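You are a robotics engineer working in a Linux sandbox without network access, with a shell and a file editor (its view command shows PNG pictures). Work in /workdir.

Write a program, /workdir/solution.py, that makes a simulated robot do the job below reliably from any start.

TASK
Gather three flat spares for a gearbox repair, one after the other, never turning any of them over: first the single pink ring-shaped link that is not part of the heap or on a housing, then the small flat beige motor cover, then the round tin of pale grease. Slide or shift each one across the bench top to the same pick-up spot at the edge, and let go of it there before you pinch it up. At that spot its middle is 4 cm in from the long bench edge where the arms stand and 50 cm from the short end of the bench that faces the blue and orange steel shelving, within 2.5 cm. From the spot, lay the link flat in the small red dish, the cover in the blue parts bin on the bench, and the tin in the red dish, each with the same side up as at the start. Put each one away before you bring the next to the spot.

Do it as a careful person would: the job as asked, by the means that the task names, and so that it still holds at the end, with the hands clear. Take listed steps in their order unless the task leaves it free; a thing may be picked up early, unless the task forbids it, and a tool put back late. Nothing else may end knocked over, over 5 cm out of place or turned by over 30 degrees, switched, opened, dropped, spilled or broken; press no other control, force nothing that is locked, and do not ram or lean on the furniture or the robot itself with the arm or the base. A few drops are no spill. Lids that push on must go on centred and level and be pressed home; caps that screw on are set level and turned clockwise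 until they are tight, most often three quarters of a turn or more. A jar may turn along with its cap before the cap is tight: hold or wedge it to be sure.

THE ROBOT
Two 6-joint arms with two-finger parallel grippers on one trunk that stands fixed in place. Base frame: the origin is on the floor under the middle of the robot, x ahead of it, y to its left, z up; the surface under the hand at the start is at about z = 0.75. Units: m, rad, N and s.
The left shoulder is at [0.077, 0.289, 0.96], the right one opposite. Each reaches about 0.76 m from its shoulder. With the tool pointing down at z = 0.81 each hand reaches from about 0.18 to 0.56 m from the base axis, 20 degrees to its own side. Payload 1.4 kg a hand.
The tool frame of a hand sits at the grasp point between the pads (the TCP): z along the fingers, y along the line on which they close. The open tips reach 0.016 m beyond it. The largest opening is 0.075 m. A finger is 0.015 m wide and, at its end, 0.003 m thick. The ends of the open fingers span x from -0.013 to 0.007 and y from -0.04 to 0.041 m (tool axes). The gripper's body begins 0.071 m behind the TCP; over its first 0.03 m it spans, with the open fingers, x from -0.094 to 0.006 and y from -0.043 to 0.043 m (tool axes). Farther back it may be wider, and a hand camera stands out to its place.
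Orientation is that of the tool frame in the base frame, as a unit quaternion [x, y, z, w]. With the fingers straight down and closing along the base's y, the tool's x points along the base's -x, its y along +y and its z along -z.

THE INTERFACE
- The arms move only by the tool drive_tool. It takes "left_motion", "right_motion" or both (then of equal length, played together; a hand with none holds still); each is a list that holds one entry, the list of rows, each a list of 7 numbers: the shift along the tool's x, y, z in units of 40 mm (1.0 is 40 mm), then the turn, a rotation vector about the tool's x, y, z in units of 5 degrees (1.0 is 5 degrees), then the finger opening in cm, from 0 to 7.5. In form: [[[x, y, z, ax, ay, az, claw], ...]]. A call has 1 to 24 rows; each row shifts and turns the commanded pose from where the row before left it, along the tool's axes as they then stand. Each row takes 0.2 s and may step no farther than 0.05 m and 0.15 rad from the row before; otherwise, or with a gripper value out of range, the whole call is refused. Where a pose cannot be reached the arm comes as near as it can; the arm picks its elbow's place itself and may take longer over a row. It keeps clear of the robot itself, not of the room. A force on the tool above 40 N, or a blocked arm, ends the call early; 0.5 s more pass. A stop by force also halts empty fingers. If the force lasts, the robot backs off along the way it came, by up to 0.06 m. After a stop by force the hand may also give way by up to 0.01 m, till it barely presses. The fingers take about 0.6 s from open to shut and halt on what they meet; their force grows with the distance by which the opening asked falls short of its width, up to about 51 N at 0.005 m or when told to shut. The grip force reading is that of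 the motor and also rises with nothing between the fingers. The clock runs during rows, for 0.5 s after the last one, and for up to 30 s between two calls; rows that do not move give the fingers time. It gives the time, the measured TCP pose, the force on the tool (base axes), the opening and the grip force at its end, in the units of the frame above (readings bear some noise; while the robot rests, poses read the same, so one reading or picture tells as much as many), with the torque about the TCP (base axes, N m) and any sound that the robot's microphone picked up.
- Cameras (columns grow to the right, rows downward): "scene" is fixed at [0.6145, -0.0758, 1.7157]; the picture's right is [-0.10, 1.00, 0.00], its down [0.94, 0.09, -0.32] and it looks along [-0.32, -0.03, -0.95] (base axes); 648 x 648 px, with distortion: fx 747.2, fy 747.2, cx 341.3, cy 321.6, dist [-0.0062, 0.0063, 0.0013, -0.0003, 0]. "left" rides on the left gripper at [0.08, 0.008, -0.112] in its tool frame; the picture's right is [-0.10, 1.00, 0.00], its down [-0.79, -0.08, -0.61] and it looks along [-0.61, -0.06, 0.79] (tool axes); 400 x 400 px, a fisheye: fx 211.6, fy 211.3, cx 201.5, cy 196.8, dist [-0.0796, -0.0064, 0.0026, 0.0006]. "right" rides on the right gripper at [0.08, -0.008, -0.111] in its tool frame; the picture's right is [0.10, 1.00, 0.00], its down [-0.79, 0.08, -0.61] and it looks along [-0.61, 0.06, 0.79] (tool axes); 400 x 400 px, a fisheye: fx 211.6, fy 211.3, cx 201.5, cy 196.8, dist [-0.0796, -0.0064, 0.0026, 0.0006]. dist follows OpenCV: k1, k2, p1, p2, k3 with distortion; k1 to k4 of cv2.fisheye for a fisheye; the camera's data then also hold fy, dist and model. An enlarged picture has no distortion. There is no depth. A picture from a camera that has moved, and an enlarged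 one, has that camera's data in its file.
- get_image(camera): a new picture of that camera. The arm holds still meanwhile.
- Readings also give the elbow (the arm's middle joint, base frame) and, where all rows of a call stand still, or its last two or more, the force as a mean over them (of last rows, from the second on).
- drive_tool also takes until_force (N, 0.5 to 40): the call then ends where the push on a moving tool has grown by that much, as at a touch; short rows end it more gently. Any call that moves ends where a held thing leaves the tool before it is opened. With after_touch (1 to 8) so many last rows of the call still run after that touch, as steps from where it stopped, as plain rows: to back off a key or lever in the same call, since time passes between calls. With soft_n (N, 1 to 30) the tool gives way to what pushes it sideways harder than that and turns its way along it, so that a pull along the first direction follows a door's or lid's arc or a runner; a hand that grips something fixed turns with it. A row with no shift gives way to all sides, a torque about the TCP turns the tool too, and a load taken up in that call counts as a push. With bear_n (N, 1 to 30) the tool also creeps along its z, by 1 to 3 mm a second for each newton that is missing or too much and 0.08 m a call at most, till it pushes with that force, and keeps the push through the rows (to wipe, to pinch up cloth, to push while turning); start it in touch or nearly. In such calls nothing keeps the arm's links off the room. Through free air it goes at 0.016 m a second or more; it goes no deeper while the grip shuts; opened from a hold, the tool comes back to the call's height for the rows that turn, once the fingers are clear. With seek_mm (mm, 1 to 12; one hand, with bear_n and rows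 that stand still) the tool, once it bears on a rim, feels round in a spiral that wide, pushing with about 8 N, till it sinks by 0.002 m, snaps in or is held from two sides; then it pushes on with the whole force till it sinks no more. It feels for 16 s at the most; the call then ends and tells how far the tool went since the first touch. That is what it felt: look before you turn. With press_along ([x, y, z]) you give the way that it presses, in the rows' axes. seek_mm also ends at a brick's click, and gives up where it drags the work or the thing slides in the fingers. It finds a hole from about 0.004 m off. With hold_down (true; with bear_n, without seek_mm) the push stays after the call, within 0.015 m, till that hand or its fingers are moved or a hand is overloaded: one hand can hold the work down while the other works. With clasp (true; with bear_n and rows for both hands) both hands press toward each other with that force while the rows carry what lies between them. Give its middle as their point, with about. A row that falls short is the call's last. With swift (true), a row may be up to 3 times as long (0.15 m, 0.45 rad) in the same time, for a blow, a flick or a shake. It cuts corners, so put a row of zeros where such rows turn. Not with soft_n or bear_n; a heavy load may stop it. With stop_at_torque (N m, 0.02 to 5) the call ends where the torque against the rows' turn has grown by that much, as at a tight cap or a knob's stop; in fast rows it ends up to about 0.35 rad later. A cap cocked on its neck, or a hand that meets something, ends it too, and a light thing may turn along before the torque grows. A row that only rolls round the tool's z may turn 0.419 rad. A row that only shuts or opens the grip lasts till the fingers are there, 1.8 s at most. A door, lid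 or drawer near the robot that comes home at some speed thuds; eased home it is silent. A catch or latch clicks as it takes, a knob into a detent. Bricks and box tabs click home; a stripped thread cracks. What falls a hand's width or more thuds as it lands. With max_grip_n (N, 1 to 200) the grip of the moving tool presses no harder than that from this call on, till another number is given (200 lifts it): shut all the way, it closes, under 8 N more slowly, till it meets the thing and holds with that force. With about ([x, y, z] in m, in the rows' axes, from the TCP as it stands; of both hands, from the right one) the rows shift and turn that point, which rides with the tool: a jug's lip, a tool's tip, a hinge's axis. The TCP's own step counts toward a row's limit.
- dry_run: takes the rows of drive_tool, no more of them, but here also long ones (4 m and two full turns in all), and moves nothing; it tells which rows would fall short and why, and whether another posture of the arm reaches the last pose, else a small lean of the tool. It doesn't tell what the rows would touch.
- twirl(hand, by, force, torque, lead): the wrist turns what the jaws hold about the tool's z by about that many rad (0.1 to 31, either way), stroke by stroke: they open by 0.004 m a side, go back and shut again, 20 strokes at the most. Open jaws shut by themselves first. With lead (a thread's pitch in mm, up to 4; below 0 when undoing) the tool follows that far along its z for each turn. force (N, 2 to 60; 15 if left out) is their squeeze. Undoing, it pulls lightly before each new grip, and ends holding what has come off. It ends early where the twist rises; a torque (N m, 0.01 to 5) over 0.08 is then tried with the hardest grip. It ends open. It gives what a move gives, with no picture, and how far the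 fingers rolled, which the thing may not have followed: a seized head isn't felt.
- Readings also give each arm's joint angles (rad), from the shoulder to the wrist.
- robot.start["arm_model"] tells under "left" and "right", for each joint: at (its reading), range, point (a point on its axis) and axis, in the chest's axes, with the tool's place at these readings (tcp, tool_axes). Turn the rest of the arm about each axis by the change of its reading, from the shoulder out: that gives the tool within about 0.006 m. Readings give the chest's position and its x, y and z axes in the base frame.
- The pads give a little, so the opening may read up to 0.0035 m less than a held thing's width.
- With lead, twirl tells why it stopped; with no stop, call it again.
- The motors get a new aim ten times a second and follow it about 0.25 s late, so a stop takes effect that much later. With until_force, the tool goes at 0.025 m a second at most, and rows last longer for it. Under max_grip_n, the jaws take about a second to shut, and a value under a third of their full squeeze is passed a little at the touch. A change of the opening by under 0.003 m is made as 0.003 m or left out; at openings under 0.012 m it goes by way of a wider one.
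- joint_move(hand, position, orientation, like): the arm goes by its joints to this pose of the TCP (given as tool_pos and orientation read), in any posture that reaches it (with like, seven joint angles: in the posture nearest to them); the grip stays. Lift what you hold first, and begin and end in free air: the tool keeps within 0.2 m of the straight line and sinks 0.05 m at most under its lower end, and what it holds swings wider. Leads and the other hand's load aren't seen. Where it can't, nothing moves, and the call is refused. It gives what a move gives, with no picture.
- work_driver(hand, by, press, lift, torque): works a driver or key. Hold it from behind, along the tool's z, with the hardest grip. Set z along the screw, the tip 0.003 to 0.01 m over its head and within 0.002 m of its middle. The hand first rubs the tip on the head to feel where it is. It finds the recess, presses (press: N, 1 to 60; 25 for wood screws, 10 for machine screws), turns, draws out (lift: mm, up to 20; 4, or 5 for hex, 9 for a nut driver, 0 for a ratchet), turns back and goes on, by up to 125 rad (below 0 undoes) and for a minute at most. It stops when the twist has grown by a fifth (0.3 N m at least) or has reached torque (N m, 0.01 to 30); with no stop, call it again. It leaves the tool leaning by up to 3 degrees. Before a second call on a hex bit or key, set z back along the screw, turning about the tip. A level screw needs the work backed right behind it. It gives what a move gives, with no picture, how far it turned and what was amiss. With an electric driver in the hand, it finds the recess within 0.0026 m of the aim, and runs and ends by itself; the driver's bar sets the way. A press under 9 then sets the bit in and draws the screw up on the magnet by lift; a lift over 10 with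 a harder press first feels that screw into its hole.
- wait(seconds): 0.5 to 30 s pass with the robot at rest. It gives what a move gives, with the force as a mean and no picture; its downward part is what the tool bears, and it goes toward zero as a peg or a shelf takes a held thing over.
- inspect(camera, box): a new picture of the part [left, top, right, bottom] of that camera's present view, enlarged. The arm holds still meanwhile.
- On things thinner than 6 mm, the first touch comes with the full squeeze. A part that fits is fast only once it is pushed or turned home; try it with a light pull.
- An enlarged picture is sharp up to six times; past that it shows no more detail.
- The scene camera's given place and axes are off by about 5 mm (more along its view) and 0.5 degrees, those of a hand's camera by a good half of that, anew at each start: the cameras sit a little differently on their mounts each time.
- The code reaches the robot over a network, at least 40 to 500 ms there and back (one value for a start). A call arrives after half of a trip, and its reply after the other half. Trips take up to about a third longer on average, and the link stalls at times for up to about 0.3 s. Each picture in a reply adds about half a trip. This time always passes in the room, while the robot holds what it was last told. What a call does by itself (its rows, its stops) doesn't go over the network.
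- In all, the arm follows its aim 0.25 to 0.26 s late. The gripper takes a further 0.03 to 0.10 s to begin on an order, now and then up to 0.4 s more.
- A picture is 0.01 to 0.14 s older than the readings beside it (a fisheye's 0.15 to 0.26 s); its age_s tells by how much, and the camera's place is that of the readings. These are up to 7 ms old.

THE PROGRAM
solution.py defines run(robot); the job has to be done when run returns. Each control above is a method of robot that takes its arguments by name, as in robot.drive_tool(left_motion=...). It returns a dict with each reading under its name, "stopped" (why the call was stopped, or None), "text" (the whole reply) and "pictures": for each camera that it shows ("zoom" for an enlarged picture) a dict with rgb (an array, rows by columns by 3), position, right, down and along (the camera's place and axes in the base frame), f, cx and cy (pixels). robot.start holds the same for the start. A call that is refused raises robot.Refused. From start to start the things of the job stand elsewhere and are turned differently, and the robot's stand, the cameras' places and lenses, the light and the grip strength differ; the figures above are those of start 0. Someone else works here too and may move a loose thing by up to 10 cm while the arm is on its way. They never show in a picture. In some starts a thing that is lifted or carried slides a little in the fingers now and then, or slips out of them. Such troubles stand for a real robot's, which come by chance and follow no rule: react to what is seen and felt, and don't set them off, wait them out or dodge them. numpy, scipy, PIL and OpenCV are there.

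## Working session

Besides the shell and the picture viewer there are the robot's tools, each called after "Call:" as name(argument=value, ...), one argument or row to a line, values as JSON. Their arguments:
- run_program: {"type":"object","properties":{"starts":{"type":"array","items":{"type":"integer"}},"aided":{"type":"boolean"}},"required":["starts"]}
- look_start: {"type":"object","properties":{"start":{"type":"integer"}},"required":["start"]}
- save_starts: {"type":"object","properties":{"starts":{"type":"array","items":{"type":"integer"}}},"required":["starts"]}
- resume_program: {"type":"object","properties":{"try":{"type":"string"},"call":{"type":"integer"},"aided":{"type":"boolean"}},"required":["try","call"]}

Start 0 reads:
time_s: 0.0
left_tool_pos: [0.3144, 0.1088, 0.9819]
left_orientation: [0.002, 1.0, -0.003, 0.0]
left_wrist_force: [0.2, 0.6, -0.5]
left_moment: [0.01, -0.01, 0.0]
left_finger_gap: 0.0749
left_grasp_force: 0.1
left_joint angles: [0.569, 0.316, 0.0, 1.452, 1.374, 1.566, 0.565]
left_elbow: [0.1459, 0.2451, 1.2111]
right_tool_pos: [0.2699, -0.1954, 1.0328]
right_orientation: [0.0, 1.0, 0.003, -0.002]
right_wrist_force: [0.5, -1.0, 0.0]
right_moment: [0.0, 0.02, -0.03]
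right_finger_gap: 0.0749
right_grasp_force: 0.0
right_joint angles: [0.387, 0.028, 0.0, 1.588, 1.527, 1.566, 0.387]
right_elbow: [0.0848, -0.2898, 1.224]
chest position: [-0.0, 0.0001, 0.96]
chest axes: [[1.0, 0.0, 0.0], [0.0, 1.0, 0.0], [0.0, 0.0, 1.0]]
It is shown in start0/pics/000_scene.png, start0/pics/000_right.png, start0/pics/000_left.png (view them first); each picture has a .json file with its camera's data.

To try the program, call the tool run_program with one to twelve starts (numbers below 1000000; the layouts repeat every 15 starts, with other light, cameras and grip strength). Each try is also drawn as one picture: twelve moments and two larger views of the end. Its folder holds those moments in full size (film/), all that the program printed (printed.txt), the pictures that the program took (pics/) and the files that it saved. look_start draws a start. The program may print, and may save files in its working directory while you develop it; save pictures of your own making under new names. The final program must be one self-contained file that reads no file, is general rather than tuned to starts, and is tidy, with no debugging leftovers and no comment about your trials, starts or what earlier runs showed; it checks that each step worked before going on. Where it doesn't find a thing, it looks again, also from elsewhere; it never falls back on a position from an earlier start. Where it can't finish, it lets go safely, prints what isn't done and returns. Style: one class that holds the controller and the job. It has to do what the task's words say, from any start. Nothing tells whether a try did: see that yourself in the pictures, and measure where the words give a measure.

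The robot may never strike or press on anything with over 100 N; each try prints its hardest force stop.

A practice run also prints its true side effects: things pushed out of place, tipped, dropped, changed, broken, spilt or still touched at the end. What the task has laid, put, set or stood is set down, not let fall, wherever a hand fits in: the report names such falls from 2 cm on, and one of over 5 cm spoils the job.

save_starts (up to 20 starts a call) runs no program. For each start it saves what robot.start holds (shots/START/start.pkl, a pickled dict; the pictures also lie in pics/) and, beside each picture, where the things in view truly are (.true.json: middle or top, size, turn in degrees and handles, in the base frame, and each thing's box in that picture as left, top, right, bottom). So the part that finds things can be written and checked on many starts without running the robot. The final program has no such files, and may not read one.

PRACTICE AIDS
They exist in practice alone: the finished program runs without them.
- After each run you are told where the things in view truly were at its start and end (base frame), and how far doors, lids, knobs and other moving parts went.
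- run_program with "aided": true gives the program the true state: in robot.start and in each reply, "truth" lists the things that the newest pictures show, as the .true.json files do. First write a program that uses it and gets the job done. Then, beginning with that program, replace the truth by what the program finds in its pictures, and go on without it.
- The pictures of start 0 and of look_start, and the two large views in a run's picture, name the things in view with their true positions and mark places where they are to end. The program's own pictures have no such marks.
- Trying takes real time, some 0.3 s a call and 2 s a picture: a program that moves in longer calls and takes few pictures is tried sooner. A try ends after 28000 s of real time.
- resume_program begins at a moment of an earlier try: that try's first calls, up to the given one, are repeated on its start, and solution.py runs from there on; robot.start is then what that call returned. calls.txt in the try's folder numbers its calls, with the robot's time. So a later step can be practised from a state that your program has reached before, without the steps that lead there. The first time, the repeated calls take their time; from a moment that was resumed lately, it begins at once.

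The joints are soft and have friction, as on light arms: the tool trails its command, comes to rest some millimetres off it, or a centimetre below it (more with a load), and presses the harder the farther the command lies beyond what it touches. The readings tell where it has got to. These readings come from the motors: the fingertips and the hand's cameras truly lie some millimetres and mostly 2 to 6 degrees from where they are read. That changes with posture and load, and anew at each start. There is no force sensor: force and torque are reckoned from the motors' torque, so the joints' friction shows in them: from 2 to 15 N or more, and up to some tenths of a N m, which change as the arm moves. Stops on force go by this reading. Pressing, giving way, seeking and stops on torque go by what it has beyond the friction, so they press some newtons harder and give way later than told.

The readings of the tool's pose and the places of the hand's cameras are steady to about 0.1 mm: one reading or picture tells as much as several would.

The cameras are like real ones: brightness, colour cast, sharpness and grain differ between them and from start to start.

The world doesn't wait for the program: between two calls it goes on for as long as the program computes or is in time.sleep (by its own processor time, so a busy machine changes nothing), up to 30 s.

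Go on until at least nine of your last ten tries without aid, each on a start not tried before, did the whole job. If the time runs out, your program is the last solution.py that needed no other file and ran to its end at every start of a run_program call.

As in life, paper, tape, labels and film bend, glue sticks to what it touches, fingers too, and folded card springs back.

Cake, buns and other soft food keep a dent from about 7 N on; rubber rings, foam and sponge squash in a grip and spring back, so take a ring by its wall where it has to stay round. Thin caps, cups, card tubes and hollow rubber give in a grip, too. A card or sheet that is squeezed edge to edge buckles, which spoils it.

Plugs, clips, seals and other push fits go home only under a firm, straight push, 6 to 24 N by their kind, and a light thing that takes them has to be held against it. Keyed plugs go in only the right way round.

```bash
cd /workdir; ls -laR . | head -50; cat start0/pics/*.json; nproc; python3 -c "import cv2, scipy, numpy; print(cv2.__version__, scipy.__version__, numpy.__version__)"
```

```text
.:
total 16
drwxr-xr-x  4 agent agent 4096 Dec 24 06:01 .
drwxr-xr-x 22 root  root  4096 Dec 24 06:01 ..
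drwxr-xr-x  2 agent agent 4096 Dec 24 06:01 pics
drwxr-xr-x  3 agent agent 4096 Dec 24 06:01 start0

./pics:
total 8
drwxr-xr-x 2 agent agent 4096 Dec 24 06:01 .
drwxr-xr-x 4 agent agent 4096 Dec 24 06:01 ..

./start0:
total 12
drwxr-xr-x 3 agent agent 4096 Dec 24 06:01 .
drwxr-xr-x 4 agent agent 4096 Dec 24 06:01 ..
drwxr-xr-x 2 agent agent 4096 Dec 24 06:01 pics

./start0/pics:
total 932
drwxr-xr-x 2 agent agent   4096 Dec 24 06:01 .
drwxr-xr-x 3 agent agent   4096 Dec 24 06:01 ..
-rw-r--r-- 1 agent agent    275 Jan  1  1970 000_left.json
-rw-r--r-- 1 agent agent 183491 Jan  1  1970 000_left.png
-rw-r--r-- 1 agent agent    273 Jan  1  1970 000_right.json
-rw-r--r-- 1 agent agent 218679 Jan  1  1970 000_right.png
-rw-r--r-- 1 agent agent    277 Jan  1  1970 000_scene.json
-rw-r--r-- 1 agent agent 526636 Jan  1  1970 000_scene.png
{"position": [0.2353, 0.1182, 1.094], "right": [0.1005, 0.9949, -0.0051], "down": [0.7879, -0.0765, 0.611], "along": [0.6076, -0.0654, -0.7916], "f": 211.6, "cx": 201.5, "cy": 196.8, "fy": 211.3, "dist": [-0.0796, -0.0064, 0.0026, 0.0006], "model": "fisheye", "age_s": 0.213}{"position": [0.1895, -0.204, 1.1448], "right": [-0.0969, 0.9953, 0.0051], "down": [0.7895, 0.0738, 0.6093], "along": [0.606, 0.063, -0.7929], "f": 211.6, "cx": 201.5, "cy": 196.8, "fy": 211.3, "dist": [-0.0796, -0.0064, 0.0026, 0.0006], "model": "fisheye", "age_s": 0.231}{"position": [0.6145, -0.0758, 1.7157], "right": [-0.097, 0.9953, 0.0], "down": [0.9419, 0.0918, -0.3232], "along": [-0.3217, -0.0313, -0.9463], "f": 747.2, "cx": 341.3, "cy": 321.6, "fy": 747.2, "dist": [-0.0062, 0.0063, 0.0013, -0.0003, 0], "model": "radial", "age_s": 0.047}2
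4.12.0 1.16.1 2.3.5
```

View /workdir/start0/pics/000_scene.png

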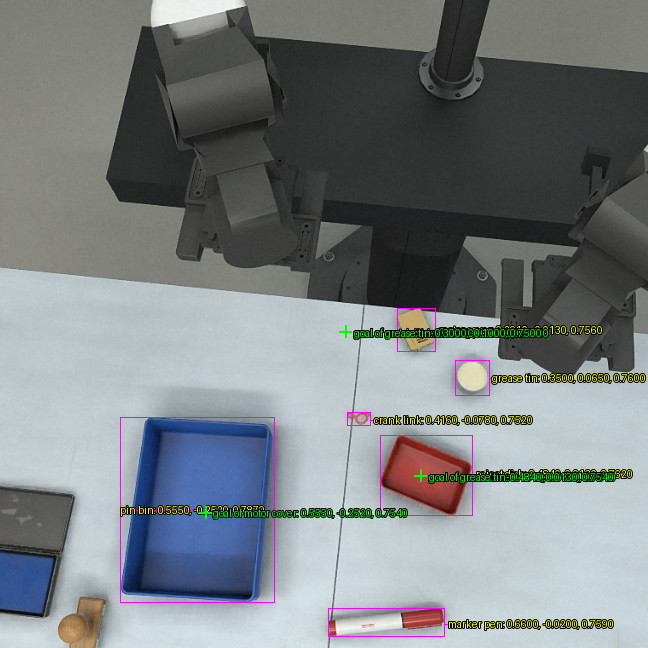

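View /workdir/start0/pics/000_right.png

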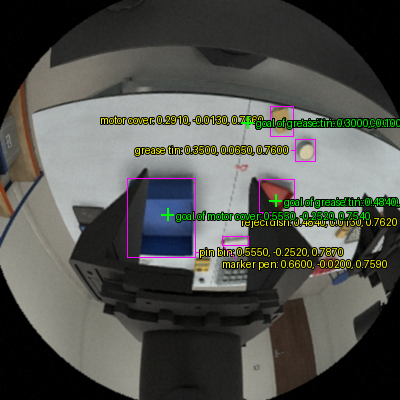

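View /workdir/start0/pics/000_left.png

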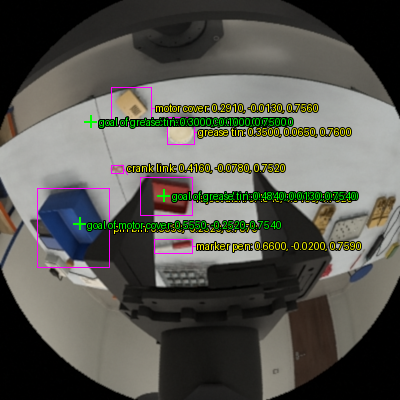

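Call:
save_starts(
  starts=[0,1,2,3,4,5,6,7,8,9,10,11,12,13,14,15,16,17,18,19],
)

```text
shots/0: start.pkl, pics/000_scene.true.json, pics/000_right.true.json, pics/000_left.true.json
shots/1: start.pkl, pics/000_scene.true.json, pics/000_right.true.json, pics/000_left.true.json
shots/2: start.pkl, pics/000_scene.true.json, pics/000_right.true.json, pics/000_left.true.json
shots/3: start.pkl, pics/000_scene.true.json, pics/000_right.true.json, pics/000_left.true.json
shots/4: start.pkl, pics/000_scene.true.json, pics/000_right.true.json, pics/000_left.true.json
shots/5: start.pkl, pics/000_scene.true.json, pics/000_right.true.json, pics/000_left.true.json
shots/6: start.pkl, pics/000_scene.true.json, pics/000_right.true.json, pics/000_left.true.json
shots/7: start.pkl, pics/000_scene.true.json, pics/000_right.true.json, pics/000_left.true.json
shots/8: start.pkl, pics/000_scene.true.json, pics/000_right.true.json, pics/000_left.true.json
shots/9: start.pkl, pics/000_scene.true.json, pics/000_right.true.json, pics/000_left.true.json
shots/10: start.pkl, pics/000_scene.true.json, pics/000_right.true.json, pics/000_left.true.json
shots/11: start.pkl, pics/000_scene.true.json, pics/000_right.true.json, pics/000_left.true.json
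shots/12: start.pkl, pics/000_scene.true.json, pics/000_right.true.json, pics/000_left.true.json
shots/13: start.pkl, pics/000_scene.true.json, pics/000_right.true.json, pics/000_left.true.json
shots/14: start.pkl, pics/000_scene.true.json, pics/000_right.true.json, pics/000_left.true.json
shots/15: start.pkl, pics/000_scene.true.json, pics/000_right.true.json, pics/000_left.true.json
shots/16: start.pkl, pics/000_scene.true.json, pics/000_right.true.json, pics/000_left.true.json
shots/17: start.pkl, pics/000_scene.true.json, pics/000_right.true.json, pics/000_left.true.json
shots/18: start.pkl, pics/000_scene.true.json, pics/000_right.true.json, pics/000_left.true.json
shots/19: start.pkl, pics/000_scene.true.json, pics/000_right.true.json, pics/000_left.true.json
```

Call:
look_start(
  start=1,
)

```text
time_s: 0.0
left_tool_pos: [0.2519, 0.106, 1.0233]
left_orientation: [0.0, 1.0, 0.007, -0.002]
left_wrist_force: [-0.1, -0.3, -0.4]
left_moment: [0.01, -0.03, -0.03]
left_finger_gap: 0.075
left_grasp_force: 0.0
left_joint angles: [0.693, 0.152, 0.0, 1.489, 1.513, 1.58, 0.693]
left_elbow: [0.106, 0.262, 1.2212]
right_tool_pos: [0.2895, -0.166, 0.9814]
right_orientation: [0.001, 1.0, 0.003, 0.001]
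right_wrist_force: [-0.6, 0.2, -0.7]
right_moment: [0.05, -0.03, 0.0]
right_finger_gap: 0.075
right_grasp_force: 0.1
right_joint angles: [0.452, 0.12, 0.0, 1.693, 1.325, 1.566, 0.454]
right_elbow: [0.1062, -0.2768, 1.2221]
chest position: [-0.0001, -0.0001, 0.96]
chest axes: [[1.0, 0.0004, 0.0], [-0.0004, 1.0, 0.0], [0.0, 0.0, 1.0]]
pictures: runs/002_start1/pics/000_scene.png, runs/002_start1/pics/000_right.png, runs/002_start1/pics/000_left.png
```

```bash
cd /workdir; ls -R shots/0; cat shots/0/pics/000_scene.true.json; echo; cat shots/0/pics/000_left.true.json; python3 -c "
import pickle
s=pickle.load(open('shots/0/start.pkl','rb'))
for k,v in s.items():
    if k=='pictures':
        for c,p in v.items(): print(c,{a:(b if a!='rgb' else b.shape) for a,b in p.items()})
    else: print(k,repr(v))
"
```

```text
shots/0:
pics
start.pkl

shots/0/pics:
000_left.json
000_left.png
000_left.true.json
000_right.json
000_right.png
000_right.true.json
000_scene.json
000_scene.png
000_scene.true.json
{"time_s": 0.0, "things": [{"name": "crank link", "centre": [0.416, -0.078, 0.752], "size": [0.028, 0.019, 0.003], "yaw": 80.0, "tilt": 0, "foot_top_z": [0.75, 0.753], "box": [347, 412, 370, 425]}, {"name": "bare bench strip", "top": [0.395, 0.25, 0.75], "size": [1.6, 0.25], "yaw": 90.0}, {"name": "reject dish", "top": [0.484, 0.013, 0.754], "size": [0.086, 0.056], "yaw": 74.0}, {"name": "motor cover", "centre": [0.291, -0.013, 0.756], "size": [0.056, 0.037, 0.012], "yaw": -152.0, "tilt": 0, "foot_top_z": [0.75, 0.762], "box": [397, 308, 435, 351]}, {"name": "pin bin", "top": [0.555, -0.252, 0.754], "size": [0.13, 0.18], "yaw": 93.0}, {"name": "grease tin", "centre": [0.35, 0.065, 0.76], "size": [0.042, 0.042, 0.02], "yaw": -95.0, "tilt": 0, "foot_top_z": [0.75, 0.77], "box": [455,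 360, 489, 395]}, {"name": "reject dish", "centre": [0.484, 0.013, 0.762], "size": [0.1, 0.07, 0.025], "yaw": 74.0, "tilt": 0, "foot_top_z": [0.75, 0.775], "box": [380, 435, 472, 515]}, {"name": "pin bin", "centre": [0.555, -0.252, 0.787], "size": [0.15, 0.2, 0.075], "yaw": 93.0, "tilt": 0, "foot_top_z": [0.75, 0.825], "box": [120, 417, 274, 602]}, {"name": "marker pen", "centre": [0.66, -0.02, 0.759], "size": [0.135, 0.02, 0.018], "yaw": 102.0, "tilt": 0, "foot_top_z": [0.75, 0.768], "box": [328, 608, 444, 636]}]}
{"time_s": 0.0, "things": [{"name": "crank link", "centre": [0.416, -0.078, 0.752], "size": [0.028, 0.019, 0.003], "yaw": 80.0, "tilt": 0, "foot_top_z": [0.75, 0.753], "box": [111, 165, 123, 173]}, {"name": "bare bench strip", "top": [0.395, 0.25, 0.75], "size": [1.6, 0.25], "yaw": 90.0}, {"name": "reject dish", "top": [0.484, 0.013, 0.754], "size": [0.086, 0.056], "yaw": 74.0}, {"name": "motor cover", "centre": [0.291, -0.013, 0.756], "size": [0.056, 0.037, 0.012], "yaw": -152.0, "tilt": 0, "foot_top_z": [0.75, 0.762], "box": [111, 87, 151, 124]}, {"name": "pin bin", "top": [0.555, -0.252, 0.754], "size": [0.13, 0.18], "yaw": 93.0}, {"name": "grease tin", "centre": [0.35, 0.065, 0.76], "size": [0.042, 0.042, 0.02], "yaw": -95.0, "tilt": 0, "foot_top_z": [0.75, 0.77], "box": [167, 117, 194, 144]}, {"name": "reject dish", "centre": [0.484, 0.013, 0.762], "size": [0.1, 0.07, 0.025], "yaw": 74.0, "tilt": 0, "foot_top_z": [0.75, 0.775], "box": [140, 177, 192, 215]}, {"name": "pin bin", "centre": [0.555, -0.252, 0.787], "size": [0.15, 0.2, 0.075], "yaw": 93.0, "tilt": 0, "foot_top_z": [0.75, 0.825], "box": [37, 188, 109, 267]}, {"name": "marker pen", "centre": [0.66, -0.02, 0.759], "size": [0.135, 0.02, 0.018], "yaw": 102.0, "tilt": 0, "foot_top_z": [0.75, 0.768],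 "box": [154, 239, 192, 253]}]}stopped None
text 'time_s: 0.0\nleft_tool_pos: [0.3144, 0.1088, 0.9819]\nleft_orientation: [0.002, 1.0, -0.003, 0.0]\nleft_wrist_force: [0.2, 0.6, -0.5]\nleft_moment: [0.01, -0.01, 0.0]\nleft_finger_gap: 0.0749\nleft_grasp_force: 0.1\nleft_joint angles: [0.569, 0.316, 0.0, 1.452, 1.374, 1.566, 0.565]\nleft_elbow: [0.1459, 0.2451, 1.2111]\nright_tool_pos: [0.2699, -0.1954, 1.0328]\nright_orientation: [0.0, 1.0, 0.003, -0.002]\nright_wrist_force: [0.5, -1.0, 0.0]\nright_moment: [0.0, 0.02, -0.03]\nright_finger_gap: 0.0749\nright_grasp_force: 0.0\nright_joint angles: [0.387, 0.028, 0.0, 1.588, 1.527, 1.566, 0.387]\nright_elbow: [0.0848, -0.2898, 1.224]\nchest position: [-0.0, 0.0001, 0.96]\nchest axes: [[1.0, 0.0, 0.0], [0.0, 1.0, 0.0], [0.0, 0.0, 1.0]]'
time_s 0.0
left_tool_pos [0.3144, 0.1088, 0.9819]
left_orientation [0.002, 1.0, -0.003, 0.0]
left_wrist_force [0.2, 0.6, -0.5]
left_moment [0.01, -0.01, 0.0]
left_finger_gap 0.0749
left_grasp_force 0.1
left_joint angles [0.569, 0.316, 0.0, 1.452, 1.374, 1.566, 0.565]
left_elbow [0.1459, 0.2451, 1.2111]
right_tool_pos [0.2699, -0.1954, 1.0328]
right_orientation [0.0, 1.0, 0.003, -0.002]
right_wrist_force [0.5, -1.0, 0.0]
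right_moment [0.0, 0.02, -0.03]
right_finger_gap 0.0749
right_grasp_force 0.0
right_joint angles [0.387, 0.028, 0.0, 1.588, 1.527, 1.566, 0.387]
right_elbow [0.0848, -0.2898, 1.224]
chest position [-0.0, 0.0001, 0.96]
chest axes [[1.0, 0.0, 0.0], [0.0, 1.0, 0.0], [0.0, 0.0, 1.0]]
scene {'position': array([ 0.6145, -0.0758,  1.7157]), 'right': array([-0.097 ,  0.9953,  0.    ]), 'down': array([ 0.9419,  0.0918, -0.3232]), 'along': array([-0.3217, -0.0313, -0.9463]), 'f': 747.2, 'cx': 341.3, 'cy': 321.6, 'fy': 747.2, 'dist': array([-0.0062,  0.0063,  0.0013, -0.0003,  0.    ]), 'model': 'radial', 'age_s': 0.047, 'rgb': (648, 648, 3)}
right {'position': array([ 0.1895, -0.204 ,  1.1448]), 'right': array([-0.0969,  0.9953,  0.0051]), 'down': array([0.7895, 0.0738, 0.6093]), 'along': array([ 0.606 ,  0.063 , -0.7929]), 'f': 211.6, 'cx': 201.5, 'cy': 196.8, 'fy': 211.3, 'dist': array([-0.0796, -0.0064,  0.0026,  0.0006]), 'model': 'fisheye', 'age_s': 0.231, 'rgb': (400, 400, 3)}
left {'position': array([0.2353, 0.1182, 1.094 ]), 'right': array([ 0.1005,  0.9949, -0.0051]), 'down': array([ 0.7879, -0.0765,  0.611 ]), 'along': array([ 0.6076, -0.0654, -0.7916]), 'f': 211.6, 'cx': 201.5, 'cy': 196.8, 'fy': 211.3, 'dist': array([-0.0796, -0.0064,  0.0026,  0.0006]), 'model': 'fisheye', 'age_s': 0.213, 'rgb': (400, 400, 3)}
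arm_model {'left': {'at': [0.5681, 0.31538, 0.0, 1.45142, 1.37288, 1.56626, 0.56461], 'range': [[-2.58309, 3.01942], [-1.53589, 2.05949], [0.0, 0.0], [0.03491, 3.05433], [-1.53589, 1.53589], [0.03491, 3.10669], [-2.05949, 2.05949]], 'point': [[0.06, 0.3, -0.0409], [0.0768, 0.2892, 0.0], [0.0768, 0.2892, 0.0], [0.1459, 0.2452, 0.251], [0.3583, 0.1096, 0.2621], [0.3917, 0.0883, 0.1882], [0.3584, 0.1093, 0.1528]], 'axis': [[0.0, 0.0, -1.0], [0.5381, 0.8429, 0.0], [0.0, 0.0, 0.0], [0.5381, 0.8429, 0.0], [0.5381, 0.8429, 0.0], [0.8429, -0.5381, 0.0019], [0.0008, 0.0049, 1.0]], 'slides': [False, False, False, False, False, False, False], 'tcp': [0.3143, 0.1089, 0.0219], 'tool_axes': [[-1.0, 0.0034, 0.0008], [0.0034, 1.0, -0.0049], [-0.0008, -0.0049, -1.0]]}, 'right': {'at': [0.38711, 0.02775, 0.0, 1.58738, 1.52734, 1.56504, 0.38799], 'range': [[-2.58309, 3.01942], [-1.53589, 2.05949], [0.0, 0.0], [0.03491, 3.05433], [-1.53589, 1.53589], [0.03491, 3.10669], [-2.05949, 2.05949]], 'point': [[0.06, -0.3, -0.0409], [0.0785, -0.2924, 0.0], [0.0785, -0.2924, 0.0], [0.0853, -0.2897, 0.2639], [0.3144, -0.1962, 0.313], [0.3509, -0.1814, 0.2389], [0.3143, -0.1961, 0.2037]], 'axis': [[0.0, 0.0, 1.0], [-0.3776, 0.926, 0.0], [0.0, 0.0, 0.0], [-0.3776, 0.926, 0.0], [-0.3776, 0.926, 0.0], [-0.926, -0.3776, 0.0009], [-0.003, 0.0049, -1.0]], 'slides': [False, False, False, False, False, False, False], 'tcp': [0.2699, -0.1954, 0.0728], 'tool_axes': [[-1.0, 0.0007, 0.003], [0.0008, 1.0, 0.0049], [-0.003, 0.0049, -1.0]]}}
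```

```bash
cd /workdir; mkdir -p view; python3 -c "
import pickle, numpy as np, cv2
ims=[pickle.load(open(f'shots/{i}/start.pkl','rb'))['pictures']['scene']['rgb'] for i in range(20)]
for k in range(0,20,6):
    g=ims[k:k+6]
    while len(g)<6: g.append(np.zeros_like(ims[0]))
    g=[cv2.putText(x.copy(),str(k+i),(10,30),0,1,(255,255,0),2) for i,x in enumerate(g)]
    m=np.vstack([np.hstack(g[:3]),np.hstack(g[3:])])
    cv2.imwrite(f'view/m{k}.png',m[...,::-1])
"
```

```text
(no output)
```

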